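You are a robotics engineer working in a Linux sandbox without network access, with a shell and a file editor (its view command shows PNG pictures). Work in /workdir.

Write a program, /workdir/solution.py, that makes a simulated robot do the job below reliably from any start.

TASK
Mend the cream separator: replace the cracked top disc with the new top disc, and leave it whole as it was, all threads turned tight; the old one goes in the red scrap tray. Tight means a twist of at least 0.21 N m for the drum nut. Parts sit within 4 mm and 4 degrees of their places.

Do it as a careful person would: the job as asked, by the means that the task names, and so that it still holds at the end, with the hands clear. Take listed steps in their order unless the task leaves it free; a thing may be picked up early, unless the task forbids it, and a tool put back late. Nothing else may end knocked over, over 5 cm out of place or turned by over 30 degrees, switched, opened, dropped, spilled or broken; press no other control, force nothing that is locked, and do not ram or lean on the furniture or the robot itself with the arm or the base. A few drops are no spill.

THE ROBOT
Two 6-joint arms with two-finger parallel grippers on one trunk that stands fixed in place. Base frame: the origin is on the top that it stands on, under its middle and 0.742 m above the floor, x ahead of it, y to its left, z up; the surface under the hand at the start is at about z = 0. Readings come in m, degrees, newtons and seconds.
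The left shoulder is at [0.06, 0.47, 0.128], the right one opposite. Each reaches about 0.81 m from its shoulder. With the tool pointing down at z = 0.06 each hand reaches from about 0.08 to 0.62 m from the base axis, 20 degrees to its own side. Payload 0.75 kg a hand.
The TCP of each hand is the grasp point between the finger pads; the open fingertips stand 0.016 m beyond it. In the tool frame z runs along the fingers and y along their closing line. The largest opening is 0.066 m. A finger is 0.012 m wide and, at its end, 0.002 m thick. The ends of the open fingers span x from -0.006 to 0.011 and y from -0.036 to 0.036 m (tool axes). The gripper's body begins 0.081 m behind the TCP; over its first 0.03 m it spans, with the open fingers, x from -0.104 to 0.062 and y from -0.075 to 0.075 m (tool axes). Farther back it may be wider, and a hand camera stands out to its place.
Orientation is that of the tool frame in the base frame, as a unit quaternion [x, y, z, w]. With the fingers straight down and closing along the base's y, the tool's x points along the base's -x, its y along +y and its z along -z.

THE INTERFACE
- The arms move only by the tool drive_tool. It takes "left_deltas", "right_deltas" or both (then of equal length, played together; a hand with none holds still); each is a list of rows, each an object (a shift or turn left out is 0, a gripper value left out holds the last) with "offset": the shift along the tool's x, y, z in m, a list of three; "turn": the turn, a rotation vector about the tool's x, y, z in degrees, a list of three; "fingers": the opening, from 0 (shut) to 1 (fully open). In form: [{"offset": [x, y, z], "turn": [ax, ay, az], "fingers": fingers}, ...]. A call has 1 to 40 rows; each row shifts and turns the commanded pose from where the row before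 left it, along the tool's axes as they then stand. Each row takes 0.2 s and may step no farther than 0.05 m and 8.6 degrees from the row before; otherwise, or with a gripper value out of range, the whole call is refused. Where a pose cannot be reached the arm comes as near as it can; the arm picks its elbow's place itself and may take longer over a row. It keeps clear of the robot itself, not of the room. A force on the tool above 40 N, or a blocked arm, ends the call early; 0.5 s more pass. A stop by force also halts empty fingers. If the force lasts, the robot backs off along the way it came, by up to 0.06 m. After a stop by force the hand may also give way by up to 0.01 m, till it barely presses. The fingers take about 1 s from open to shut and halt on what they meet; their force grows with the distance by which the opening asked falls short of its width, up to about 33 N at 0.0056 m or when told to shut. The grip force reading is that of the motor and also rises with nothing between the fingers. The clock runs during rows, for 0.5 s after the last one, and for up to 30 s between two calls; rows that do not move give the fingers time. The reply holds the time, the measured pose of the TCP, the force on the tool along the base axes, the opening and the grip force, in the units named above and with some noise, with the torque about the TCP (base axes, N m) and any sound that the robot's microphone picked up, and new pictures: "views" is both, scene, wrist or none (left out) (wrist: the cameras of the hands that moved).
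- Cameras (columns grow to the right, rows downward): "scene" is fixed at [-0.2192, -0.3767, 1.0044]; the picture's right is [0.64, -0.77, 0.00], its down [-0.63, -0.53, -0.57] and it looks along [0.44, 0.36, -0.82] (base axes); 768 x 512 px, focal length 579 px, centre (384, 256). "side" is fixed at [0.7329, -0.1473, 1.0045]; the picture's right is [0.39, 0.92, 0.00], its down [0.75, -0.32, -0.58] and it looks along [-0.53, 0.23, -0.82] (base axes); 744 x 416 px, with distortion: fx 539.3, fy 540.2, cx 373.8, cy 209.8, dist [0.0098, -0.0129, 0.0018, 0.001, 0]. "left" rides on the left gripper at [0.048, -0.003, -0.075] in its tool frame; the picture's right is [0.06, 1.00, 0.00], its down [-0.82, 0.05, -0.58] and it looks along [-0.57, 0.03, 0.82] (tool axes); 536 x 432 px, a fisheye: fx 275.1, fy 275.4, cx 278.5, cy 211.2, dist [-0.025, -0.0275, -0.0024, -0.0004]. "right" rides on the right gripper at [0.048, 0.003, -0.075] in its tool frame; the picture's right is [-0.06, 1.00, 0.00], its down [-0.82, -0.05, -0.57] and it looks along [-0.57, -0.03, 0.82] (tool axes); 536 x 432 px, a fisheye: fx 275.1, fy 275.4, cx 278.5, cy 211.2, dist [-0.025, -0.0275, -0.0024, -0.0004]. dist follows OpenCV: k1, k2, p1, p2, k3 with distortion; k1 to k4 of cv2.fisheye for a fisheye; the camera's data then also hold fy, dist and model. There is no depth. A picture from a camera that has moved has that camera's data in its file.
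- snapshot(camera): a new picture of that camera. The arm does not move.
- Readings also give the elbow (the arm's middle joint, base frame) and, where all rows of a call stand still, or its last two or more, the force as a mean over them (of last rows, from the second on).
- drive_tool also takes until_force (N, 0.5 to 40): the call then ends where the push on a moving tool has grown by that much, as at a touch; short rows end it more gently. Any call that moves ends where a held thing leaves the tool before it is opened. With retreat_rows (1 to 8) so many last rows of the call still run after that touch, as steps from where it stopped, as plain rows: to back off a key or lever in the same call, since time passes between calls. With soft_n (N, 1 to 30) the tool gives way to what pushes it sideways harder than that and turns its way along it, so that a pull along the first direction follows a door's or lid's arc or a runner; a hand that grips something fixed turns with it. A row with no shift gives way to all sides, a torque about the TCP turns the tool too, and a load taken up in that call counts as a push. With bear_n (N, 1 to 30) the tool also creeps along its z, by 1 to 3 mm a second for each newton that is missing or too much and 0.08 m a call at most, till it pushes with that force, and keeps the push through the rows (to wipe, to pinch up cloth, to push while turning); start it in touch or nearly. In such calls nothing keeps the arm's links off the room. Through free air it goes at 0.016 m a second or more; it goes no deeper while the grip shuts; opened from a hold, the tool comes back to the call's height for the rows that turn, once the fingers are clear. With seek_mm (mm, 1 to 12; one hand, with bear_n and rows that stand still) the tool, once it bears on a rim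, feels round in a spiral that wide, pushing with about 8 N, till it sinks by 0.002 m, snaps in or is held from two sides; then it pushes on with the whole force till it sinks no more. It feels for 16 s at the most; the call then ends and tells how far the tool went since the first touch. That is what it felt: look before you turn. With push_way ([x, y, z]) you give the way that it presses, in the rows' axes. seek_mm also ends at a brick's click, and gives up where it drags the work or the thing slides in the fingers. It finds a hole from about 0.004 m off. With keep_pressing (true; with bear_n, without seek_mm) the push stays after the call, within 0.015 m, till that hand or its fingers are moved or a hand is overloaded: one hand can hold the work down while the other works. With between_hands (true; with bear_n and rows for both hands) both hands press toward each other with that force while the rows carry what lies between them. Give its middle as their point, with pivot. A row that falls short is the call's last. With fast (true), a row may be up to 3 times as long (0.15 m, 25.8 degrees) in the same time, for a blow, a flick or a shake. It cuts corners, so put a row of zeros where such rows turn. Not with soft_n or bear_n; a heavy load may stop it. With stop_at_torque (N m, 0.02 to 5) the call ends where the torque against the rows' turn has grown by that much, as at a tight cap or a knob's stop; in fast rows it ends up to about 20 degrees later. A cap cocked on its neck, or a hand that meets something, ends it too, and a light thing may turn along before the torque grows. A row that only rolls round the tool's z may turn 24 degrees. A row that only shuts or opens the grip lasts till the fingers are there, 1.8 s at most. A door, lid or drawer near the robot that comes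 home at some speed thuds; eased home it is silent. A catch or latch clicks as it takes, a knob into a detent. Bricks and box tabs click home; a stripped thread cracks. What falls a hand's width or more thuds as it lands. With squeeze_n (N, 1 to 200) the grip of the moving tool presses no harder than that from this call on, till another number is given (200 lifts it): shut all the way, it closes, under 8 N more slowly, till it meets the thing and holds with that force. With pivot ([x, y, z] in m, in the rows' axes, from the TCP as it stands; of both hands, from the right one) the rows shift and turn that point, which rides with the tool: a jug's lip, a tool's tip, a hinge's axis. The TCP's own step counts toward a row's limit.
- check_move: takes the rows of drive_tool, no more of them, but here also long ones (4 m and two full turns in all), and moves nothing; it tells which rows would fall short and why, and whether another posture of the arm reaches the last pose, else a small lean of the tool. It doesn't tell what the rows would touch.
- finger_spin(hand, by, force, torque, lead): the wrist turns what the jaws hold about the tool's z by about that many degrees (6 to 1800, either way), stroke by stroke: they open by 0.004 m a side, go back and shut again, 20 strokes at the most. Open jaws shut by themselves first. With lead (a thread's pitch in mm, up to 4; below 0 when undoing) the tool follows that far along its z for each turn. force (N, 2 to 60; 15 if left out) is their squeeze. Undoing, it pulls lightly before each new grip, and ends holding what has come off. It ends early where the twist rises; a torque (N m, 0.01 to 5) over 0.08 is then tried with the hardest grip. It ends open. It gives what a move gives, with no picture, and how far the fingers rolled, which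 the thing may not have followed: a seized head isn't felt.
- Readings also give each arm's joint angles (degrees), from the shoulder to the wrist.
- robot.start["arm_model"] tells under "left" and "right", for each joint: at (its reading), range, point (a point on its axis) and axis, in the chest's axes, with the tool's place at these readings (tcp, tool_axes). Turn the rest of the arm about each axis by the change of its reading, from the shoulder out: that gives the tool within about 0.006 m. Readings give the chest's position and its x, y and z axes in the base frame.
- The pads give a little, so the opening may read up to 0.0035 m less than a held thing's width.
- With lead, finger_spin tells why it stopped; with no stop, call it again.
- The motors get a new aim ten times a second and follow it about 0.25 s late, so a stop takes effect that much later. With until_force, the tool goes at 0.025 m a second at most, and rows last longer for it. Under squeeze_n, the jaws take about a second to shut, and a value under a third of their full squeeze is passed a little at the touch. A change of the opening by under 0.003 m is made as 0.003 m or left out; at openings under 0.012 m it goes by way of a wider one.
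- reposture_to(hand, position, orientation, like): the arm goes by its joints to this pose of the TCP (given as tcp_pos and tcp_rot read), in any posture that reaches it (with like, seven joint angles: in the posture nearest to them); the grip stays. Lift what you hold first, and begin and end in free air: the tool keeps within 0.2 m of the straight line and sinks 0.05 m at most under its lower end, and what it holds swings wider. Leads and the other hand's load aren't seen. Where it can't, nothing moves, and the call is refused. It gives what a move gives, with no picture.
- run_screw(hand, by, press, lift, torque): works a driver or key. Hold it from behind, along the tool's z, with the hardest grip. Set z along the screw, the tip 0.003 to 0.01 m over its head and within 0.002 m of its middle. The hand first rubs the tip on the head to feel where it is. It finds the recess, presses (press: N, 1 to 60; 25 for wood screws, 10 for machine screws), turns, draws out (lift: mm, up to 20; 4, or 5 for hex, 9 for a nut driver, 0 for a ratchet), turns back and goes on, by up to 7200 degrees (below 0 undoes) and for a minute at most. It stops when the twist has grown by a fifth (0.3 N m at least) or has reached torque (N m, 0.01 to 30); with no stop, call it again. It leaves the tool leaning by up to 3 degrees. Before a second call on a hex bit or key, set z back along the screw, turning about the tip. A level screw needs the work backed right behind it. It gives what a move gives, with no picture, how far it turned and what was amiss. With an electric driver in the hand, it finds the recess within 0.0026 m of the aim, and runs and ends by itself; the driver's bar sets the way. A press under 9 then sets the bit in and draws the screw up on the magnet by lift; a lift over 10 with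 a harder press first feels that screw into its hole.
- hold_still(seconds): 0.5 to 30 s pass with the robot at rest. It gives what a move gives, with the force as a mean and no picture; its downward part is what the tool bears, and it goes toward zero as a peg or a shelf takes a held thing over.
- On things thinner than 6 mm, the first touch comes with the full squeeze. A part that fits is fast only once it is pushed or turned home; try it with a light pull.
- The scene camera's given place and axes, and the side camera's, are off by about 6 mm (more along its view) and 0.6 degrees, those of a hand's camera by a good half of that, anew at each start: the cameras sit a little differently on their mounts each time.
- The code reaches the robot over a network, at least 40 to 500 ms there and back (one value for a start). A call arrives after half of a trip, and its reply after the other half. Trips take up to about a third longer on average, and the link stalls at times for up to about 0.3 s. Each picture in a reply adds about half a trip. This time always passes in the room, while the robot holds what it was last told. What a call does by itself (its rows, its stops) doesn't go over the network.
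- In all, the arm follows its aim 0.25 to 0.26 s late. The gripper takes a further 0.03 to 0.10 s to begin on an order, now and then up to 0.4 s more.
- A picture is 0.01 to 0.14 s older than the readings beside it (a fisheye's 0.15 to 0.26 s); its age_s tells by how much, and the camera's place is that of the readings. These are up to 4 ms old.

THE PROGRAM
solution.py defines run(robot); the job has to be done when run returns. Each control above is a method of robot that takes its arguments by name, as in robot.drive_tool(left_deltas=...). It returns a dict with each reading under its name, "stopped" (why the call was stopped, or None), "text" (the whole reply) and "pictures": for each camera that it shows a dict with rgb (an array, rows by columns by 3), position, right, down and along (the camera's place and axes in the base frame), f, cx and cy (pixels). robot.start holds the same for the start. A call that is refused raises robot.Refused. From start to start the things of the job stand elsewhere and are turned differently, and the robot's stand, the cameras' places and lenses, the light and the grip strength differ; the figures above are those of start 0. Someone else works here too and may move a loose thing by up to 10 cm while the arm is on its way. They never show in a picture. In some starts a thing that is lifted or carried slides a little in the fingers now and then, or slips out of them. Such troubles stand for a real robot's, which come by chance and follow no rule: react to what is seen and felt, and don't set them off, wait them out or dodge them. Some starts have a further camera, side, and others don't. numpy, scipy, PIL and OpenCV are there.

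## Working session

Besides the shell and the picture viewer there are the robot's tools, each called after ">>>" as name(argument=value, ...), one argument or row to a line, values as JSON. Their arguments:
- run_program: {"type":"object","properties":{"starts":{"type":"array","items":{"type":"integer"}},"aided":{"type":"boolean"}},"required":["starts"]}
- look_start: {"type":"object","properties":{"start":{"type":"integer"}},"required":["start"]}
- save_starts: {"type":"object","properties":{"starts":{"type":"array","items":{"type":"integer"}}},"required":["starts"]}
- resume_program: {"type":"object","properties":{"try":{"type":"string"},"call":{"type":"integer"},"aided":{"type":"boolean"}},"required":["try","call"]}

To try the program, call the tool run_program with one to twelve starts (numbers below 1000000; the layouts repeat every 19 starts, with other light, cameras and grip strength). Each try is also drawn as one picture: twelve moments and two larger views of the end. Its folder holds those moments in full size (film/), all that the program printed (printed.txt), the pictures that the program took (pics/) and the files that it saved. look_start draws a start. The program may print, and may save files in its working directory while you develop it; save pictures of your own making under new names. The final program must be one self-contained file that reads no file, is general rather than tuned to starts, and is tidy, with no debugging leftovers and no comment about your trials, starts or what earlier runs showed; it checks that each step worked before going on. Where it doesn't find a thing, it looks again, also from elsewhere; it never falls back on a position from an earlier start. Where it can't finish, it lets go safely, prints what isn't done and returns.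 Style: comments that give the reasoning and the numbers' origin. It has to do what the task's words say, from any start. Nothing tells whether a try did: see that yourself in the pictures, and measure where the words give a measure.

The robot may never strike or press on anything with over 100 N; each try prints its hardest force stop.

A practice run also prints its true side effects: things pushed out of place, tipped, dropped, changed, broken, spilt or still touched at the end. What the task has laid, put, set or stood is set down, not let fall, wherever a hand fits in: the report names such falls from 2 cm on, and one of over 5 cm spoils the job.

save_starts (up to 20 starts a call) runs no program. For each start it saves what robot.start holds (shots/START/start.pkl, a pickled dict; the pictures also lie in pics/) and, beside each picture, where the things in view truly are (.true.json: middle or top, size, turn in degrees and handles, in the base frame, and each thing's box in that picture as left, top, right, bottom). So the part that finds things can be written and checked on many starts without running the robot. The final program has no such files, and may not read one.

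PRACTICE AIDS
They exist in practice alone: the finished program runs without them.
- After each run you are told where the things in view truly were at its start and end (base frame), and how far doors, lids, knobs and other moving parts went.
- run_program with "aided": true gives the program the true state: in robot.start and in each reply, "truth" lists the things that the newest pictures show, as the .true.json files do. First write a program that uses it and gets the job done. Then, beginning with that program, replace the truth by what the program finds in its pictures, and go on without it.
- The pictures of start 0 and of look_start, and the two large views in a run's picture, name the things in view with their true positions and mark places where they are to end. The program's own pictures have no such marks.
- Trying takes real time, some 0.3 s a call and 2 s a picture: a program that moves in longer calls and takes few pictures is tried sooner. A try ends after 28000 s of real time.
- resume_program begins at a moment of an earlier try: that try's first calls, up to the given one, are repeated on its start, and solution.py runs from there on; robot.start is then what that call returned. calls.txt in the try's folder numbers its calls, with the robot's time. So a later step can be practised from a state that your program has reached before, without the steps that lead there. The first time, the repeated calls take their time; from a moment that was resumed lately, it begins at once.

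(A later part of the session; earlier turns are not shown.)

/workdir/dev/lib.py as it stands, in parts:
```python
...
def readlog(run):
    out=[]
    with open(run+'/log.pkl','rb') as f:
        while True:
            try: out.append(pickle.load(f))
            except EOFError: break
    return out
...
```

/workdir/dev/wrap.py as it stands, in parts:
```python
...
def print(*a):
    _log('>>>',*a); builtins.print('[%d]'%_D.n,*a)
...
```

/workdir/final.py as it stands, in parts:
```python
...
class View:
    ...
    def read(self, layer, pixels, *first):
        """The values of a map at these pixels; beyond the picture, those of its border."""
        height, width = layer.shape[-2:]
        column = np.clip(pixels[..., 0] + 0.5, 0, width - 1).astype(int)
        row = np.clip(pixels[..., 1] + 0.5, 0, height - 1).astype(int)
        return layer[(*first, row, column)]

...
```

```bash
cd /workdir; grep -n "screw_nut" runs/015_start0/log.txt | head -2; awk '/== [0-9]+ screw_nut/{f=1} f' runs/015_start0/log.txt | grep -v "^  File\|Traceback" | head -90 | cut -c1-240
```

```text
705:  == 311 screw_nut
825:    self.screw_nut()
  == 311 screw_nut
      missing False 25/0.79/n90/z1.7 21/0.74/n66/z1.0 base [301.6  -4.3  12.3] tilt 0.2 yaw -0.0 [err [-4.  1.  0.] tilt 0 yaw -90.0]
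      missing False 12/0.93/n23/z0.4 10/0.86/n22/z0.7 nut [ 214.8 -150.2   12. ] tilt 0.2 yaw -59.8 [err [-2. -0. -0.] tilt 0 yaw 44.0]
      missing False 31/0.82/n194/z1.8 22/0.75/n122/z2.3 blue spout [212.4 186.1  11.6] tilt 0.2 yaw 120.4 [err [-4.  2. -0.] tilt 0 yaw 120.0]
      missing False 5/0.75/n12/z0.9 26/0.82/n119/z1.6 yellow spout [ 376.4 -297.    12.9] tilt 0.3 yaw -119.7 [err [-3.  1.  0.] tilt 0 yaw -120.0]
      missing False 29/0.86/n127/z1.5 31/0.86/n161/z1.6 bowl [363.8 295.1  12.1] tilt 0.3 yaw -0.3 [err [-3.  2. -0.] tilt 0 yaw -89.0]
      missing False 13/0.73/n39/z1.5 35/0.75/n136/z1.7 tray [ 217.3 -301.2   11.7] tilt 0.1 yaw -89.9 [err [-3. -1. -0.] tilt 0 yaw -90.0]
    == 313 pick right nut 
      == 313 reach right nut 
        == 313 go_home left
    314 498s r 2 d [0 0 0] [0 0 0]  0.6969696969696969 -> [303.7  -3.6 193.6] F [0.3, 0.9, -0.2] T [0.08, -0.08, 0.0] op 46.1 0.0 j 3.2  
        == 314 travel right 
    315 500s r 7 d [167.9   1.7 -22. ] [-0.2 13.8 -0.1]   -> [ 218.6 -147.2  190.5] F [0.9, 2.5, 0.7] T [0.07, -0.03, 0.0] op 46.1 0.0 j 4.1  
      see hand True 19/0.90/n46/z0.6 nut [ 214.8 -150.    12. ] tilt 0.2 yaw -59.8 [err [-2. -0. -0.] tilt 0 yaw 44.0]
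    317 503s r 5 d [ 3.6  1.2 99.8] [-0.1  0.1  0.1]   -> [ 215.6 -149.5   98.2] F [-0.7, 0.3, 1.3] T [-0.07, 0.0, 0.0] op 46.1 0.0 j 4.3  
      see hand True 21/0.81/n76/z0.7 nut [ 214.6 -150.    11.9] tilt 0.2 yaw -59.8 [err [-2.  0. -0.] tilt 0 yaw 44.0]
        == 318 align right nut   
    319 505s r 4 d [-0.1  0.5 47.5] [-0.1  0.8  0.2]   -> [ 214.6 -148.4   49.1] F [-0.9, 0.1, 0.8] T [0.06, -0.04, 0.01] op 46.1 0.1 j 4.3  
      see hand True 26/0.82/n112/z0.6 nut [ 214.6 -149.9   12. ] tilt 0.2 yaw -59.8 [err [-2.  0. -0.] tilt 0 yaw 44.0]
         miss [1.3 0.3 1.7] 0.2 deg True
    321 508s r 6 d [-0.7 -1.2 17.3] [ 0.2 -0.1  0.1] {'until_force': 10}  -> [ 215.  -146.9   33. ] F [0.6, 0.3, 1.9] T [-0.07, 0.06, 0.0] op 46.1 0.0 j 4.3  
    322 509s r 2 d [ 1.  -1.7  1.5] [ 0.2 -0.1  0.1] {'until_force': 10}  -> [ 215.5 -147.7   30.5] F [-0.1, -0.2, 0.9] T [-0.07, 0.07, 0.0] op 46.1 0.0 j 4.7  
         lower left -1.0
        == 322 align right nut   
      see hand True 27/0.79/n136/z0.6 nut [ 214.6 -149.9   12. ] tilt 0.2 yaw -59.8 [err [-2.  0. -0.] tilt 0 yaw 44.0]
         miss [ 0.4 -0.2  0.5] 0.3 deg True
      == 323 shut right nut
    324 511s r 2 d [0 0 0] [0 0 0]  0.0 -> [ 215.5 -148.4   29.9] F [-0.1, 0.5, 8.2] T [-0.17, 0.03, 0.0] op 27.0 32.9 j 4.4  
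      == 324 take_up right nut
      == 324 lift right nut board
    325 513s r 5 d [ -0.4   0.4 -30. ] [-0.  0. -0.]   -> [ 213.1 -153.4   48.3] F [0.9, 1.0, -3.0] T [0.09, -0.05, 0.05] op 27.0 33.6 j 4.4  
      see hand True 25/0.85/n91/z1.0 nut [ 212.1 -154.8   30.5] tilt 1.5 yaw -59.7 [err [-3.  0. -1.] tilt 1 yaw 42.0]
        == 326 travel right 
    327 516s r 9 d [   2.     1.3 -145.8] [-0.1  0.  -0.3]   -> [ 212.6 -153.4  193.4] F [-0.1, 0.2, -2.4] T [0.08, -0.04, -0.03] op 27.0 32.7 j 4.6  
    328 518s r 2 d [-4.8 -0.4 -0.3] [-0.6 -1.3 -0.1]   -> [ 214.7 -150.2  195.9] F [0.4, 0.3, -1.3] T [-0.09, 0.01, -0.02] op 27.0 33.1 j 4.2  
    == 328 bring right nut  
      == 328 travel right 
    329 523s r 23 d [ -35.7 -119.8    3.2] [   0.3    0.5 -152.8]   -> [303.5  -2.1 204.8] F [-2.0, -5.4, -2.4] T [0.05, 0.0, 0.01] op 27.0 33.3 j -149.6  
      see hand True 24/0.83/n91/z0.9 nut [302.   -2.4 186.9] tilt 2.0 yaw 92.8 [err [-3.  1. -0.] tilt 1 yaw -166.0]
      see hand True 51/0.75/n279/z1.6 base [301.9  -3.9  12.3] tilt 0.2 yaw -0.0 [err [-3.  1.  0.] tilt 0 yaw -90.0]
         held rel aim [-0.   0.7 42.5] [ 0.1 -2.2 92.8]
      == 330 align right    
    331 525s r 3 d [-1.2  0.9 26.6] [-0.6 -1.9 -0. ]   -> [303.5  -1.6 182.5] F [0.9, 0.8, 1.3] T [-0.05, 0.06, 0.03] op 27.0 33.4 j -149.7  
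    332 526s r 2 d [0.2 1.  4.6] [-0.3 -0.3 -0. ]   -> [304.9  -2.9 175. ] F [-2.0, -5.1, -2.5] T [0.05, -0.07, 0.02] op 27.0 32.8 j -149.8  
    333 528s r 2 d [-0.3 -0.9 -2.9] [-0.   0.2 -0.1]   -> [304.6  -3.2 175.9] F [-2.6, -5.8, -3.5] T [0.1, -0.05, 0.02] op 27.0 33.8 j -150.1  
    334 529s r 2 d [ 0.2 -0.9 -0. ] [0.3 0.1 0. ]   -> [305.   -2.4 176. ] F [-2.3, -5.1, -2.1] T [0.06, -0.06, 0.01] op 27.0 33.2 j -150.1  
      see hand True 27/0.89/n91/z0.4 nut [302.6  -3.9 158.1] tilt 0.4 yaw 93.0 [err [-3.  1. -1.] tilt 1 yaw -166.0]
      see hand True 50/0.75/n267/z0.7 base [302.   -3.9  12.3] tilt 0.2 yaw -0.0 [err [-3.  1.  0.] tilt 0 yaw -90.0]
         held rel aim [ 0.9 -0.2 13.7] [-0.2 -0.1 93. ]
         miss [-1.7 -0.4  2.3] 0.3 deg False
    336 530s r 2 d [-1.5 -0.5 -0. ] [ 0.2 -0.4  0. ]   -> [303.8  -1.8 173.5] F [2.0, 3.0, 0.8] T [-0.1, 0.0, 0.0] op 27.0 33.2 j -150.1  
    337 532s r 2 d [ 0.1  0.8 -4.4] [-0.2  0.3  0.2]   -> [303.7  -3.2 175. ] F [-2.1, -2.6, -2.0] T [0.06, 0.0, 0.05] op 27.0 33.2 j -150.1  
    338 533s r 2 d [ 1.  -0.4 -2.9] [-0.1  0.5  0.1]   -> [304.7  -2.7 179.8] F [-2.9, -4.1, -3.6] T [0.11, -0.02, -0.02] op 27.0 33.1 j -150.1  
      see hand True 26/0.87/n90/z0.4 nut [302.4  -3.8 161.9] tilt 0.5 yaw 93.0 [err [-4.  1. -0.] tilt 1 yaw -166.0]
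      see hand True 50/0.75/n268/z0.8 base [302.   -3.8  12.3] tilt 0.2 yaw -0.0 [err [-3.  1.  0.] tilt 0 yaw -90.0]
         held rel aim [ 0.8 -0.3 17.5] [ 0.  -0.5 93. ]
         miss [-1.6 -0.3 -1.5] 0.4 deg False
    340 535s r 2 d [-1.4 -0.6  0. ] [ 0.2 -0.4  0. ]   -> [303.7  -2.  180. ] F [1.9, 2.3, 1.8] T [-0.03, 0.06, 0.01] op 27.0 33.3 j -150.0  
      see hand True 27/0.88/n90/z0.2 nut [301.4  -3.4 162. ] tilt 0.5 yaw 93.0 [err [-4.  2. -0.] tilt 1 yaw -166.0]
      see hand True 51/0.76/n271/z0.4 base [302.   -3.8  12.3] tilt 0.2 yaw -0.0 [err [-3.  1.  0.] tilt 0 yaw -90.0]
         held rel aim [-0.2  0.2 17.6] [ 0.2 -0.5 93. ]
         miss [-0.6 -0.8 -1.6] 0.5 deg False
    342 537s r 2 d [-0.9  0.3  0. ] [-0.1 -0.2  0. ]   -> [303.5  -3.  180.1] F [0.0, -2.4, -1.7] T [0.08, -0.04, -0.02] op 27.0 32.5 j -149.6  
    343 538s r 2 d [ 1.1 -0.2 -0. ] [ 0.1  0.3 -0. ]   -> [303.2  -2.9 182. ] F [-2.0, -4.3, -1.8] T [0.05, -0.02, -0.01] op 27.0 33.2 j -149.6  
    344 539s r 2 d [ 1.4 -0.1  4. ] [-0.4 -0.2 -0.3]   -> [303.6  -2.6 180.9] F [-1.8, -2.7, -1.8] T [-0.09, 0.03, 0.03] op 27.0 32.8 j -149.9  
    345 540s r 2 d [ 0.9 -0.   2.9] [-0.4 -0.2 -0. ]   -> [305.1  -1.6 177. ] F [-2.4, -5.4, -1.5] T [0.06, 0.0, 0.01] op 27.0 32.5 j -149.9  
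    346 542s r 2 d [-0.9 -0.   0. ] [ 0.  -0.3  0. ]   -> [304.8  -1.1 177.1] F [0.6, 1.8, 0.8] T [-0.03, 0.07, 0.03] op 27.0 32.8 j -149.9  
    347 543s r 2 d [-0.9  0.5  0. ] [-0.2 -0.3 -0. ]   -> [303.9  -1.9 177.1] F [-0.5, -1.5, -0.8] T [0.04, -0.01, 0.0] op 27.0 33.2 j -149.9  
      see hand True 26/0.87/n91/z0.3 nut [301.6  -3.1 158.9] tilt 0.7 yaw 92.9 [err [-3.  2. -0.] tilt 2 yaw -166.0]
      see hand True 51/0.76/n271/z0.6 base [302.1  -3.6  12.3] tilt 0.2 yaw -0.0 [err [-3.  1.  0.] tilt 0 yaw -90.0]
         held rel aim [-0.1  0.2 14.5] [-0.6  0.3 92.9]
         miss [-0.7 -0.9  1.5] 0.6 deg False
    349 545s r 2 d [-0.9  0.3  0. ] [-0.1 -0.3  0. ]   -> [303.2  -4.  177.4] F [-2.8, -5.3, -1.8] T [0.1, 0.0, 0.0] op 27.0 32.8 j -149.9  
    350 546s r 2 d [ 2.2 -1.2 -0. ] [0.3 0.6 0. ]   -> [304.3  -2.3 176.9] F [0.0, -3.1, -1.2] T [-0.04, 0.06, 0.01] op 27.0 32.9 j -149.9  
      see hand True 26/0.87/n91/z0.4 nut [301.8  -4.  158.7] tilt 1.3 yaw 92.9 [err [-3.  1. -0.] tilt 2 yaw -166.0]
      see hand True 49/0.74/n271/z0.8 base [302.2  -3.8  12.3] tilt 0.2 yaw -0.0 [err [-3.  1.  0.] tilt 0 yaw -90.0]
         held rel aim [ 0.1 -0.2 14.4] [-1.1  0.7 92.9]
         miss [-0.9 -0.4  1.6] 1.2 deg True
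    352 548s r 3 d [-1.   0.2  4.9] [1.1 0.3 0. ] {'until_force': 10}  -> [305.5  -1.5 172. ] F [-0.9, -1.8, -3.6] T [0.15, -0.01, 0.02] op 26.9 33.0 j -149.9 stopped in row 3 (right hand): the force on the tool changed by as much as was as
         lower left 0.6
>>> left 0.0005732553962639608
      see hand True 18/0.88/n88/z4.1 nut [301.7  -3.5 154.4] tilt 1.1 yaw 92.6 [err [-3.  2. -1.] tilt 0 yaw -172.0]
      see hand True 44/0.71/n273/z2.1 base [301.9  -3.5  12.3] tilt 0.2 yaw -0.0 [err [-3.  2.  0.] tilt 0 yaw -90.0]
         held rel aim [ 0.2 -0.3  9.9] [-0.4 -0.9 92.7]
>>> set [ 0.24 -0.26  9.88]
    354 555s r 26 d [0.  0.  1.5] [  0.   0. 300.] {'stop_at_torque': 0.3}  -> [304.7   0.3 171.4] F [2.1, 4.7, 6.9] T [-0.06, 0.19, 0.03] op 26.8 32.8 j 149.5  
      see hand True 24/0.89/n88/z2.4 nut [302.9  -2.5 154.1] tilt 1.0 yaw 152.7 [err [-4.  2.  0.] tilt 0 yaw -108.0]
      see hand True 39/0.67/n264/z2.2 base [302.2  -3.2  12.3] tilt 0.2 yaw -0.0 [err [-5.  2.  0.] tilt 0 yaw -89.0]
         held rel aim [0.6 0.4 9.9] [  1.6  -0.5 152.7]
>>> turned [0.59 0.4  9.91]
```

```bash
cd /workdir; awk '/== [0-9]+ undo_nut/{f=1} f' runs/015_start2/log.txt | head -150 | cut -c1-220; cat runs/015_start2/printed.txt | tail -30; ls runs/015_start2
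```

```text
  == 120 undo_nut
      missing False 48/0.79/n165/z0.5 44/0.77/n143/z0.8 base [354.7 -57.7  12.3] tilt 0.2 yaw 0.7 [err [-0. -3.  0.] tilt 0 yaw -90.0]
      missing False 17/0.84/n48/z0.8 17/0.86/n45/z0.2 new disc [ 179.6 -206.1    9. ] tilt 16.9 yaw -0.1 [err [-1. -4.  1.] tilt 16 yaw -79.0]
      missing False 4/0.88/n8/z0.6 25/0.74/n190/z2.2 blue spout [409.6 133.9  11.9] tilt 0.2 yaw 89.9 [err [-0. -0. -0.] tilt 0 yaw 90.0]
      missing False 21/0.88/n60/z1.5 11/0.83/n27/z1.4 yellow spout [284.7 249.7  11.5] tilt 0.2 yaw -119.4 [err [-1. -1. -1.] tilt 0 yaw -119.0]
      missing False 23/0.78/n117/z2.2 26/0.80/n158/z2.4 bowl [ 434.9 -356.2   13.3] tilt 0.2 yaw 0.4 [err [-0. -1.  1.] tilt 0 yaw -90.0]
      missing False 21/0.82/n73/z0.6 19/0.78/n65/z0.7 tray [ 269.9 -354.4   11.7] tilt 0.0 yaw -90.5 [err [-0. -4. -0.] tilt 0 yaw -90.0]
    == 122 reach right nut 
      == 122 go_home left
        == 122 travel left 
    123 156s l 12 d [ 232.4  156.4 -139.5] [ -2.5  15.2 -24.3]   -> [282.7 437.4 300.9] F [3.0, -1.1, 1.8] T [-0.02, -0.07, 0.01] op 20.3 0.1 j -1.1  
    124 157s r 2 d [0 0 0] [0 0 0]  0.6969696969696969 -> [ 273.9 -431.2  303.6] F [-0.6, 0.0, 0.0] T [0.0, -0.1, -0.04] op 46.2 0.0 j 0.8  
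      == 124 travel right 
    125 162s r 20 d [121.1 306.1 109.1] [  1.6   0.1 105.4]   -> [357.3 -61.6 187.1] F [-3.4, -3.6, -2.7] T [0.08, -0.03, 0.01] op 46.2 0.0 j 149.9  
      see hand True 84/0.82/n419/z1.8 base [355.3 -57.2  12.3] tilt 0.2 yaw 0.7 [err [ 0. -2.  0.] tilt 0 yaw -90.0]
         nut [354.9 -56.7 144.4] tilt 0.1 yaw 0.7 [err [-0. -2.  0.] tilt 0 yaw -90.0]
      == 126 align right nut   
    127 163s r 2 d [ 2.8 -0.5 -0. ] [ 0.2  0.8 -0. ]   -> [357.3 -59.3 187.7] F [-2.4, -3.0, -1.5] T [-0.06, 0.05, 0.01] op 46.2 0.0 j 150.0  
      see hand True 83/0.82/n413/z2.2 base [355.3 -56.7  12.3] tilt 0.2 yaw 0.7 [err [ 0. -2.  0.] tilt 0 yaw -90.0]
         nut [354.9 -56.2 144.4] tilt 0.1 yaw 0.7 [err [-0. -1.  0.] tilt 0 yaw -90.0]
         miss [-0.4  0.4 -4.2] 0.5 deg True
    129 165s r 7 d [ 0.8  0.  23.2] [0.1 0.4 0.3] {'until_force': 10}  -> [357.7 -55.7 158.4] F [3.1, 3.6, 1.7] T [-0.08, 0.03, 0.01] op 46.2 0.1 j 150.6  
         lower left -5.9
      == 129 align right nut   
    130 166s r 2 d [-3.3  0.1 -4.8] [-0.2  0.1 -0.3]   -> [356.9 -56.7 158.3] F [2.8, 3.6, 0.4] T [0.01, -0.06, 0.01] op 46.2 0.0 j 150.2  
    131 167s r 2 d [-2.2  0.8 -5. ] [-0.4  0.4 -0. ]   -> [356.4 -59.7 163.4] F [2.8, 4.7, 1.0] T [-0.06, 0.05, 0.02] op 46.2 0.1 j 150.0  
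    132 168s r 2 d [ 0.9  1.1 -0. ] [-0.3  0.2  0. ]   -> [357.7 -60.2 163.8] F [1.9, 2.9, -0.1] T [-0.03, 0.06, 0.0] op 46.2 0.0 j 149.8  
    133 169s r 2 d [ 1.2 -0.2 -0. ] [ 0.1  0.3 -0. ]   -> [357.8 -60.1 164.1] F [0.7, -0.4, 0.0] T [-0.03, 0.01, -0.01] op 46.2 0.1 j 149.8  
      see hand True 88/0.82/n454/z1.3 base [355.2 -56.8  12.3] tilt 0.2 yaw 0.7 [err [ 0. -2.  0.] tilt 0 yaw -90.0]
         nut [354.9 -56.3 144.4] tilt 0.1 yaw 0.7 [err [-0. -1.  0.] tilt 0 yaw -90.0]
         miss [-0.8  1.  -0.7] 0.2 deg True
    == 134 shut right nut
    135 171s r 2 d [0 0 0] [0 0 0]  0.0 -> [357.2 -58.2 163.9] F [4.1, 5.7, -0.3] T [-0.07, 0.23, -0.1] op 28.5 33.4 j 150.0  
    136 179s r 38 d [ 0.   0.  -1.5] [   0.    0. -300.]   -> [359.5 -58.9 165.7] F [3.7, 5.8, 0.8] T [0.04, 0.03, -0.07] op 27.8 33.3 j -149.1  
      see hand True 75/0.77/n374/z1.4 base [355.3 -57.2  12.3] tilt 0.2 yaw 0.7 [err [ 0. -2.  0.] tilt 0 yaw -90.0]
         nut [355.  -56.7 145.8] tilt 0.1 yaw 0.7 [err [-0. -2.  1.] tilt 0 yaw -146.0]
>>> nut [-0.11  0.2   1.52]
    == 137 regrip right nut 
    138 181s r 2 d [0 0 0] [0 0 0]  0.6969696969696969 -> [359.4 -58.9 165.8] F [-1.9, -2.8, -1.1] T [0.05, -0.07, -0.03] op 45.7 0.1 j -149.4  
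    139 185s r 15 d [0. 0. 0.] [  0.    0.  299.4]   -> [358.3 -60.5 166.8] F [-1.2, -1.2, -2.1] T [0.02, -0.04, -0.01] op 45.7 0.0 j 149.2  
      == 139 align right nut   
      see hand True 91/0.83/n472/z0.8 base [355.2 -57.   12.3] tilt 0.2 yaw 0.7 [err [ 0. -2.  0.] tilt 0 yaw -90.0]
         nut [355.  -56.5 145.8] tilt 0.1 yaw 0.7 [err [-0. -1.  1.] tilt 0 yaw -146.0]
         miss [-1.5  1.2 -2.2] 0.8 deg False
    141 186s r 2 d [ 1.  -1.5 -0. ] [ 0.4  0.3 -0. ]   -> [358.2 -58.8 166.4] F [3.2, 3.9, 0.5] T [-0.11, 0.05, 0.0] op 45.7 0.1 j 149.4  
      see hand True 93/0.84/n465/z0.6 base [355.2 -57.1  12.3] tilt 0.2 yaw 0.7 [err [ 0. -2.  0.] tilt 0 yaw -90.0]
         nut [354.9 -56.5 145.8] tilt 0.1 yaw 0.7 [err [-0. -2.  1.] tilt 0 yaw -146.0]
         miss [-1.5 -0.6 -2. ] 1.1 deg False
    143 187s r 2 d [-0.7 -1.3 -0. ] [ 0.4 -0.2 -0. ]   -> [355.6 -58.9 166.7] F [-0.6, -1.4, -2.3] T [0.09, -0.09, 0.04] op 45.7 0.1 j 149.4  
    144 188s r 2 d [-0.4  1.9 -0. ] [-0.5 -0.1  0. ]   -> [356.5 -59.9 167.1] F [-1.9, -2.0, -2.4] T [0.09, -0.03, -0.01] op 45.7 0.1 j 149.4  
      see hand True 92/0.84/n466/z0.7 base [355.1 -57.   12.3] tilt 0.2 yaw 0.7 [err [ 0. -2.  0.] tilt 0 yaw -90.0]
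         nut [354.8 -56.4 145.8] tilt 0.1 yaw 0.7 [err [-0. -1.  1.] tilt 0 yaw -146.0]
         miss [ 0.3  0.6 -2.3] 0.8 deg True
      == 145 shut right nut
    146 190s r 2 d [0 0 0] [0 0 0]  0.0 -> [356.8 -60.  167.2] F [0.4, -1.5, 0.9] T [-0.03, -0.02, 0.02] op 28.8 33.4 j 149.4  
    147 194s r 16 d [ 0.   0.  -1.5] [   0.    0. -300.]   -> [356.9 -59.8 168.1] F [-0.6, 0.4, 0.2] T [-0.01, 0.0, 0.02] op 28.5 32.5 j -150.3  
      see hand True 79/0.79/n390/z1.1 base [355.3 -57.4  12.3] tilt 0.2 yaw 0.7 [err [ 0. -2.  0.] tilt 0 yaw -90.0]
         nut [355.  -56.9 147.2] tilt 0.1 yaw 0.7 [err [-0. -2.  0.] tilt 0 yaw 151.0]
>>> nut [-0.09  0.2   2.91]
    == 148 regrip right nut 
    149 195s r 2 d [0 0 0] [0 0 0]  0.6969696969696969 -> [357.3 -59.2 168.1] F [2.3, 2.7, 0.8] T [-0.08, 0.08, 0.0] op 45.5 0.0 j -150.5  
    150 199s r 16 d [0. 0. 0.] [  0.    0.  300.4]   -> [357.1 -60.5 169.1] F [1.9, 2.7, 0.6] T [-0.06, 0.07, -0.02] op 45.5 0.0 j 149.5  
      == 150 align right nut   
    151 200s r 2 d [0.8 0.4 2.9] [ 0.  -0.7  0.5]   -> [357.1 -59.8 169.8] F [-1.7, -4.2, -0.8] T [0.07, 0.0, 0.01] op 45.5 0.0 j 150.3  
    152 201s r 2 d [0.1 0.4 3.6] [ 0.4 -0.5 -0.1]   -> [357.6 -59.4 169.4] F [-3.2, -5.0, -1.7] T [0.09, 0.01, 0.0] op 45.5 0.1 j 150.4  
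    153 202s r 2 d [-0.3 -0.   3.2] [ 0.2 -0.1 -0.3]   -> [357.2 -59.2 165.3] F [1.3, 1.7, 2.2] T [-0.08, 0.04, -0.01] op 45.5 0.1 j 149.9  
      see hand True 93/0.84/n465/z0.7 base [355.3 -57.3  12.3] tilt 0.2 yaw 0.7 [err [ 0. -2.  0.] tilt 0 yaw -90.0]
         nut [355.  -56.7 147.2] tilt 0.0 yaw 0.7 [err [ 0. -2.  0.] tilt 0 yaw 151.0]
         miss [-0.4  0.2  0.9] 0.3 deg True
      == 154 shut right nut
    155 204s r 2 d [0 0 0] [0 0 0]  0.0 -> [356.9 -59.1 165. ] F [-0.1, -0.8, 1.9] T [-0.03, -0.05, -0.02] op 26.7 32.3 j 149.9  
    156 208s r 16 d [ 0.   0.  -1.5] [   0.    0. -300.]   -> [357.3 -59.4 166.4] F [-0.4, 0.1, 1.5] T [-0.22, -0.03, -0.04] op 26.7 32.6 j -149.7  
      see hand True 78/0.78/n375/z0.9 base [355.5 -57.4  12.3] tilt 0.2 yaw 0.8 [err [ 0. -2.  0.] tilt 0 yaw -90.0]
         nut [355.2 -56.9 148.5] tilt 0.1 yaw 0.8 [err [ 0. -2.  1.] tilt 0 yaw 91.0]
>>> nut [-0.08  0.21  4.25]
    == 157 regrip right nut 
    158 209s r 2 d [0 0 0] [0 0 0]  0.6969696969696969 -> [357.1 -59.4 166.2] F [0.0, 0.7, 1.2] T [-0.05, 0.02, 0.01] op 45.7 0.0 j -150.1  
    159 213s r 15 d [0. 0. 0.] [  0.   0. 300.]   -> [357.6 -59.4 164.9] F [1.8, 1.9, 0.4] T [-0.03, -0.04, -0.01] op 45.7 0.1 j 149.4  
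      == 159 align right nut   
      see hand True 92/0.84/n467/z0.8 base [355.3 -57.4  12.3] tilt 0.2 yaw 0.8 [err [ 0. -2.  0.] tilt 0 yaw -90.0]
         nut [355.1 -56.8 148.6] tilt 0.1 yaw 0.8 [err [ 0. -2.  1.] tilt 0 yaw 91.0]
         miss [-0.7  0.2  2.7] 0.7 deg True
      == 160 shut right nut
    161 214s r 2 d [0 0 0] [0 0 0]  0.0 -> [357.2 -59.  164.7] F [1.3, 2.5, 0.9] T [-0.01, -0.09, 0.02] op 28.8 32.5 j 149.7  
    162 218s r 16 d [ 0.   0.  -1.5] [   0.    0. -300.]   -> [357.5 -59.1 165.9] F [0.6, -0.9, -4.8] T [0.09, -0.08, -0.01] op 28.8 33.1 j -149.8  
      see hand True 80/0.79/n383/z0.9 base [355.4 -57.5  12.3] tilt 0.2 yaw 0.8 [err [ 0. -2.  0.] tilt 0 yaw -90.0]
         nut [355.1 -57.  150. ] tilt 0.1 yaw 0.8 [err [ 0. -2.  0.] tilt 0 yaw 31.0]
>>> nut [-0.07  0.22  5.75]
    == 163 regrip right nut 
    164 221s r 2 d [0 0 0] [0 0 0]  0.6969696969696969 -> [357.8 -58.6 165.5] F [0.6, 3.0, 0.5] T [-0.07, 0.05, 0.01] op 45.7 0.1 j -149.9  
    165 224s r 15 d [0. 0. 0.] [  0.    0.  299.9]   -> [357.8 -58.7 166.9] F [1.7, 2.6, 1.4] T [-0.07, 0.06, 0.03] op 45.7 0.0 j 149.1  
      == 165 align right nut   
      see hand True 90/0.83/n457/z0.9 base [355.4 -57.2  12.3] tilt 0.2 yaw 0.8 [err [ 0. -2.  0.] tilt 0 yaw -90.0]
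         nut [355.1 -56.7 150. ] tilt 0.1 yaw 0.8 [err [ 0. -2. -0.] tilt 0 yaw 31.0]
         miss [-0.7 -0.4  2. ] 0.9 deg True
      == 166 shut right nut
    167 226s r 2 d [0 0 0] [0 0 0]  0.0 -> [356.9 -58.3 166.7] F [1.4, 3.3, 3.2] T [-0.13, -0.04, 0.04] op 28.0 32.4 j 149.4  
    168 230s r 16 d [ 0.   0.  -1.5] [   0.    0. -300.]   -> [358.8 -58.5 168.1] F [1.4, 3.0, -0.4] T [-0.19, 0.05, -0.03] op 27.0 33.0 j -150.0  
      see hand True 77/0.78/n364/z1.0 base [355.2 -57.4  12.3] tilt 0.2 yaw 0.8 [err [ 0. -2.  0.] tilt 0 yaw -90.0]
         nut [354.9 -56.8 151.4] tilt 0.1 yaw 0.8 [err [-0. -2.  0.] tilt 0 yaw -39.0]
>>> nut [-0.06  0.22  7.08]
    == 169 regrip right nut 
    170 231s r 2 d [0 0 0] [0 0 0]  0.6969696969696969 -> [358.4 -58.7 167.6] F [1.5, 3.1, 0.7] T [-0.05, 0.0, 0.02] op 46.0 0.0 j -150.1  
    171 235s r 16 d [0. 0. 0.] [  0.    0.  300.1]   -> [357.3 -60.5 165.8] F [-2.1, -2.0, -1.7] T [0.05, -0.05, 0.04] op 46.0 0.1 j 149.5  
      == 171 align right nut   
    172 236s r 2 d [ 0.5 -0.2 -4.4] [-0.4  0.6  0.5]   -> [358.1 -59.4 168.7] F [0.4, 1.0, 0.7] T [-0.07, 0.03, 0.01] op 46.0 0.0 j 150.3  
      see hand True 91/0.83/n462/z1.1 base [355.1 -57.   12.3] tilt 0.2 yaw 0.8 [err [ 0. -2.  0.] tilt 0 yaw -90.0]
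         nut [354.9 -56.5 151.4] tilt 0.1 yaw 0.8 [err [-0. -1.  0.] tilt 0 yaw -39.0]
         miss [-1.2  0.3  1.7] 0.4 deg True
      == 173 shut right nut
    174 238s r 2 d [0 0 0] [0 0 0]  0.0 -> [357.1 -58.6 168.7] F [-1.1, -1.3, -0.5] T [0.02, -0.02, -0.02] op 28.0 33.1 j 150.3  
    175 242s r 16 d [ 0.   0.  -1.5] [   0.    0. -300.]   -> [358.6 -59.1 170.3] F [-1.0, -0.8, -7.0] T [-0.05, -0.15, -0.04] op 27.2 32.9 j -149.2  
      see hand True 79/0.80/n361/z0.7 base [355.1 -57.3  12.3] tilt 0.2 yaw 0.8 [err [-0. -2.  0.] tilt 0 yaw -90.0]
         nut [354.8 -56.7 152.9] tilt 0.1 yaw 0.8 [err [-0. -2. -0.] tilt 0 yaw -96.0]
>>> nut [-0.05  0.22  8.63]
    == 176 comes_off right nut
      == 176 take_up right nut
    177 244s r 4 d [-0.2  0.1 -9. ] [-0.  0. -0.] {'until_force': 10}  -> [358.5 -59.  170.6] F [2.4, 3.2, 2.3] T [-0.08, 0.0, 0.0] op 27.0 32.7 j -149.5 stopped in row 4 (right hand): the force on the tool changed by as
    178 245s r 4 d [-0.   1.  -8.7] [0.3 0.3 0.2] {'until_force': 10}  -> [358.5 -59.  170.6] F [0.6, 1.1, 4.9] T [-0.2, 0.04, -0.03] op 27.0 33.3 j -149.5 stopped in row 4 (right hand): the force on the tool changed by 
      see hand True 27/0.87/n100/z0.3 nut [354.7 -57.1 152.7] tilt 0.6 yaw 0.9 [err [-0. -2. -0.] tilt 0 yaw -93.0]
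      see hand True 52/0.78/n264/z1.4 base [355.1 -57.5  12.3] tilt 0.2 yaw 0.8 [err [ 0. -2.  0.] tilt 0 yaw -90.0]
         held rel aim [-0.2  0.1  8.2] [-0.1 -0.6  0.1]
>>> pull [-0.14 -0.11  0.15] [-0.21  0.14  8.25]
    180 246s r 2 d [ 0.2 -0.1  0.2] [0.3 0.3 0.1]   -> [358.5 -59.  170.6] F [1.6, 1.2, 6.6] T [-0.21, 0.06, -0.02] op 27.0 32.8 j -149.4  
    == 180 regrip right nut 
    181 248s r 2 d [0 0 0] [0 0 0]  0.6969696969696969 -> [358.9 -58.6 170.4] F [2.0, 2.4, 2.1] T [-0.09, 0.01, 0.0] op 46.0 0.1 j -149.4  
    182 252s r 15 d [0. 0. 0.] [  0.    0.  299.4]   -> [358.7 -58.3 167.7] F [2.2, 2.1, 1.2] T [-0.07, 0.01, -0.04] op 46.0 0.0 j 149.8  
      == 182 align right nut   
    183 253s r 2 d [-1.9 -1.1 -3.7] [-0.1  0.2  0.2]   -> [358.3 -58.8 167.8] F [0.8, 2.4, -0.2] T [0.05, -0.01, -0.01] op 46.0 0.2 j 150.0  
    184 254s r 2 d [-1.4 -0.8 -3.7] [-0.2  0.3 -0. ]   -> [358.1 -59.4 168.3] F [3.3, 5.0, 1.1] T [0.01, -0.01, 0.02] op 46.0 0.0 j 150.4  
    185 255s r 2 d [-0.8 -0.6 -3.2] [-0.2  0.3 -0.3]   -> [356.7 -60.5 172.5] F [3.5, 5.1, 1.2] T [-0.05, 0.0, 0.0] op 46.0 0.1 j 150.0  
      see hand True 90/0.83/n451/z0.8 base [355.1 -57.3  12.3] tilt 0.2 yaw 0.8 [err [-0. -2.  0.] tilt 0 yaw -90.0]
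         nut [354.8 -56.9 152.7] tilt 0.2 yaw 0.8 [err [-0. -2. -0.] tilt 0 yaw -93.0]
         miss [-0.   1.2 -0.9] 0.1 deg True
      == 186 shut right nut
    187 256s r 2 d [0 0 0] [0 0 0]  0.0 -> [356.7 -60.6 172.6] F [4.6, 5.2, 0.3] T [-0.04, 0.03, -0.02] op 29.0 33.2 j 150.1  
    188 260s r 16 d [ 0.   0.  -1.5] [   0.    0. -300.]   -> [356.  -60.1 173.8] F [2.7, 4.0, -1.8] T [0.19, 0.07, -0.04] op 29.0 32.8 j -149.6  
      see hand True 81/0.80/n387/z1.3 base [355.3 -57.4  12.3] tilt 0.2 yaw 0.8 [err [ 0. -2.  0.] tilt 0 yaw -90.0]
         nut [354.9 -56.9 154. ] tilt 0.2 yaw 0.8 [err [-0. -2.  0.] tilt 0 yaw -153.0]
>>> nut [-0.17  0.13  9.76]
    == 189 comes_off right nut
      == 189 take_up right nut
    190 262s r 4 d [-0.2  0.  -9. ] [-0.  0. -0.] {'until_force': 10}  -> [355.9 -60.2 174.2] F [1.5, 1.6, 5.0] T [-0.13, 0.09, -0.03] op 29.0 32.6 j -149.9 stopped in row 3 (right hand): the force on the tool changed by
    191 263s r 4 d [ 0.1  0.7 -8.8] [0.1 0.  0.1] {'until_force': 10}  -> [355.8 -60.3 174.1] F [1.5, 1.1, 2.6] T [-0.28, 0.02, -0.03] op 29.0 33.4 j -149.9 stopped in row 4 (right hand): the force on the tool changed by
      see hand True 27/0.82/n120/z0.2 nut [354.8 -57.  154.1] tilt 0.6 yaw 1.0 [err [-0. -2.  0.] tilt 0 yaw -153.0]
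      see hand True 53/0.79/n268/z0.9 base [355.3 -57.5  12.3] tilt 0.2 yaw 0.8 [err [ 0. -2.  0.] tilt 0 yaw -90.0]
         held rel aim [-0.2  0.2  9.8] [ 0.5 -0.5  0.2]
>>> pull [-0.31 -0.27  0.3 ] [-0.19  0.22  9.8 ]
    193 265s r 2 d [ 0.4 -0.1  0.3] [-0.2 -0.5  0.2]   -> [355.8 -60.3 174.1] F [-1.2, -0.1, -0.2] T [-0.09, -0.16, -0.04] op 29.0 33.0 j -149.9  
    == 193 regrip right nut 
[137] nut [-0.11  0.2   1.52]
[148] nut [-0.09  0.2   2.91]
[157] nut [-0.08  0.21  4.25]
[163] nut [-0.07  0.22  5.75]
[169] nut [-0.06  0.22  7.08]
[176] nut [-0.05  0.22  8.63]
[179] pull [-0.14 -0.11  0.15] [-0.21  0.14  8.25]
[189] nut [-0.17  0.13  9.76]
[192] pull [-0.31 -0.27  0.3 ] [-0.19  0.22  9.8 ]
[201] nut [-0.24 -0.04 10.63]
[204] pull [ 0.43 -0.77  8.44] [-0.12 -0.72 18.72]
[408] left 0.000246630362662148
[409] set [-0.35 -0.71  9.71]
[411] turned [-0.14 -0.8   8.24]
[414]     T=p.pose(); s='%s %s tilt %.1f yaw %.1f'%(p.name,(T[:3,3]/MM).round(1),np.degrees(np.arccos(min(T[2,2],1))),np.degrees(np.arctan2(T[1,0],T[0,0])))
                                              ^^^^^^
AttributeError: 'Arm' object has no attribute 'name'

calls 414 clock 510.2 real 836 cpu 55
calls.txt
film
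film.png
log.pkl
log.txt
ov
pics
printed.txt
solution.py
```

```bash
cd /workdir; awk '/>>> turned/{f=1} f' runs/015_start0/log.txt | head -12 | cut -c1-420; awk '/>>> left/{f=1} f' runs/015_start2/log.txt | head -22 | cut -c1-300;  grep -B3 ">>> left" runs/015_start2/log.txt | cut -c1-400; python - <<'E'
import pickle
exec(open('/workdir/dev/lib.py').read())
L=readlog('/workdir/runs/015_start0')
for i in (353,355,358):
    k,a,rep=L[i]
    for t in rep.get('truth',[]):
        if 'nut' in t['name'] or 'base' in t['name']: print(i,t)
print(L[352][2]['text'])
print(L[356][2]['text'])
E
```

```text
>>> turned [0.59 0.4  9.91]
    == 355 comes_off right nut
      == 355 take_up right nut
    356 557s r 5 d [-0.1 -0.1 -9. ] [-0. -0. -0.] {'until_force': 10}  -> [304.7   0.3 171.5] F [3.7, 4.4, 6.8] T [-0.17, 0.16, 0.02] op 26.8 32.8 j 150.0 stopped in row 4 (right hand): the force on the tool changed by as much as was asked; the commanded pose now lies on the row's line, as far along as the tool got ["stopped in row 4 (right hand): the force on the tool changed by as much as was asked; the commanded p
    357 559s r 4 d [ 0.8  0.4 -8.5] [-0.3  0.2 -0. ] {'until_force': 10}  -> [304.7   0.3 171.5] F [1.8, 5.4, 7.9] T [-0.17, 0.1, 0.0] op 26.8 33.1 j 150.0 stopped in row 4 (right hand): the force on the tool changed by as much as was asked; the commanded pose now lies on the row's line, as far along as the tool got ["stopped in row 4 (right hand): the force on the tool changed by as much as was asked; the commanded 
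      see hand True 27/0.89/n87/z0.2 nut [302.3  -2.4 154.4] tilt 1.0 yaw 152.7 [err [-5.  3.  0.] tilt 0 yaw -109.0]
         held rel aim [-2.1  0.  17.7] [154.4 -88.9  -3.4]
Traceback (most recent call last):
  File "solution.py", line 1352, in g
    try: r=f(self,*a,**k); return r
           ~^^^^^^^^^^^^^
  File "solution.py", line 802, in follow
>>> left 0.000246630362662148
      see hand True 26/0.88/n101/z1.8 nut [354.5 -56.6 154.2] tilt 0.6 yaw 84.8 [err [-1. -2.  0.] tilt 0 yaw -135.0]
      see hand True 53/0.78/n270/z1.3 base [355.1 -56.3  12.4] tilt 0.2 yaw 1.0 [err [-0. -1.  0.] tilt 0 yaw -90.0]
         held rel aim [-0.4 -0.7  9.7] [-0.3 -0.4 83.8]
>>> set [-0.35 -0.71  9.71]
    410 507s r 26 d [0.  0.  1.5] [  0.   0. 300.] {'stop_at_torque': 0.3}  -> [356.9 -58.1 170.4] F [0.9, 0.7, 9.8] T [-0.06, 0.13, 0.04] op 26.7 32.8 j 149.9  
      see hand True 25/0.86/n100/z2.0 nut [355.1 -56.1 152.4] tilt 0.5 yaw 144.8 [err [ 0. -1. -1.] tilt 0 yaw -73.0]
      see hand True 52/0.78/n271/z1.7 base [355.1 -56.   12.4] tilt 0.2 yaw 1.0 [err [-0. -1.  0.] tilt 0 yaw -90.0]
         held rel aim [-0.1 -0.8  8.2] [  0.8  -0.2 143.8]
>>> turned [-0.14 -0.8   8.24]
    == 411 comes_off right nut
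      == 411 take_up right nut
    412 509s r 4 d [-0.4 -0.3 -9. ] [-0. -0. -0.] {'until_force': 10}  -> [356.9 -58.  170.6] F [-0.8, -2.1, -9.0] T [0.15, -0.34, 0.04] op 26.7 33.3 j 150.1  
    413 510s r 4 d [-0.6  0.4 -8.8] [-0.2  0.3 -0.1] {'until_force': 10}  -> [357.  -57.8 170.8] F [-2.3, -1.5, -15.5] T [0.17, -0.25, 0.05] op 27.0 32.9 j 150.1  
      see hand True 28/0.88/n101/z0.6 nut [354.8 -56.1 153.1] tilt 0.5 yaw 144.6 [err [-0. -1.  0.] tilt 0 yaw -73.0]
         held rel aim [-0.5 -0.  18. ] [154.  -88.8  -2.6]
Traceback (most recent call last):
  File "solution.py", line 1352, in g
    try: r=f(self,*a,**k); return r
           ~^^^^^^^^^^^^^
  File "solution.py", line 802, in follow
    part.loosen(doubt)
>>> left 0.000246630362662148
353 {'name': 'drum nut', 'centre': [0.305, -0.005, 0.161], 'size': [0.03, 0.03, 0.012], 'yaw': -172.0, 'tilt': 0, 'foot_top_z': [0.155, 0.167]}
353 {'name': 'separator base', 'centre': [0.305, -0.005, 0.084], 'size': [0.148, 0.148, 0.144], 'yaw': -90.0, 'tilt': 0, 'foot_top_z': [0.012, 0.156]}
355 {'name': 'drum nut', 'centre': [0.307, -0.005, 0.16], 'size': [0.03, 0.03, 0.012], 'yaw': -108.0, 'tilt': 0, 'foot_top_z': [0.154, 0.166]}
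355 {'name': 'separator base', 'centre': [0.307, -0.005, 0.084], 'size': [0.148, 0.148, 0.144], 'yaw': -89.0, 'tilt': 0, 'foot_top_z': [0.012, 0.156]}
358 {'name': 'drum nut', 'centre': [0.307, -0.005, 0.16], 'size': [0.03, 0.03, 0.012], 'yaw': -109.0, 'tilt': 0, 'foot_top_z': [0.154, 0.166]}
358 {'name': 'separator base', 'centre': [0.307, -0.005, 0.084], 'size': [0.148, 0.148, 0.144], 'yaw': -89.0, 'tilt': 0, 'foot_top_z': [0.012, 0.156]}
clock: 548.2
left_tcp_pos: [0.2832, 0.4277, 0.298]
left_tcp_rot: [0.076, 0.996, -0.037, 0.01]
left_wrist_force: [-0.9, 0.9, -0.1]
left_wrist_torque: [0.01, 0.0, 0.02]
left_opening: 0.0196
left_grasp_force: 0.2
left_joint angles: [7.1, -24.4, 0.0, 100.6, 4.2, 102.4, -0.8]
left_elbow: [-0.009, 0.4789, 0.426]
right_tcp_pos: [0.3055, -0.0015, 0.172]
right_tcp_rot: [0.961, 0.276, -0.01, 0.004]
right_wrist_force: [-0.9, -1.8, -3.6]
right_wrist_torque: [0.15, -0.01, 0.02]
right_opening: 0.0269
right_grasp_force: 33.0
right_joint angles: [62.2, 39.5, 0.0, 41.0, 0.5, 100.6, -149.9]
right_elbow: [0.1699, -0.2611, 0.322]
right joints allow a turn about the tool's z of: [320.0, -20.0]
chest position: [-0.0001, -0.0001, 0.1278]
chest axes: [[1.0, 0.0, 0.0], [0.0, 1.0, 0.0], [0.0, 0.0, 1.0]]
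stopped in row 3 (right hand): the force on the tool changed by as much as was asked; the commanded pose now lies on the row's line, as far along as the tool got
clock: 557.2
left_tcp_pos: [0.2832, 0.4276, 0.298]
left_tcp_rot: [0.076, 0.996, -0.037, 0.01]
left_wrist_force: [0.5, -0.3, 1.1]
left_wrist_torque: [0.01, 0.0, 0.0]
left_opening: 0.0196
left_grasp_force: 0.0
left_joint angles: [7.1, -24.4, 0.0, 100.6, 4.2, 102.4, -0.8]
left_elbow: [-0.009, 0.4789, 0.426]
right_tcp_pos: [0.3047, 0.0003, 0.1715]
right_tcp_rot: [0.692, 0.722, -0.012, 0.0]
right_wrist_force: [3.7, 4.4, 6.8]
right_wrist_torque: [-0.17, 0.16, 0.02]
right_opening: 0.0268
right_grasp_force: 32.8
right_joint angles: [62.3, 40.2, 0.0, 39.7, 0.4, 101.3, 150.0]
right_elbow: [0.1712, -0.258, 0.3189]
right joints allow a turn about the tool's z of: [20.0, -320.0]
chest position: [-0.0001, -0.0001, 0.1278]
chest axes: [[1.0, 0.0, 0.0001], [0.0, 1.0, 0.0], [-0.0001, 0.0, 1.0]]
stopped in row 4 (right hand): the force on the tool changed by as much as was asked; the commanded pose now lies on the row's line, as far along as the tool got
```

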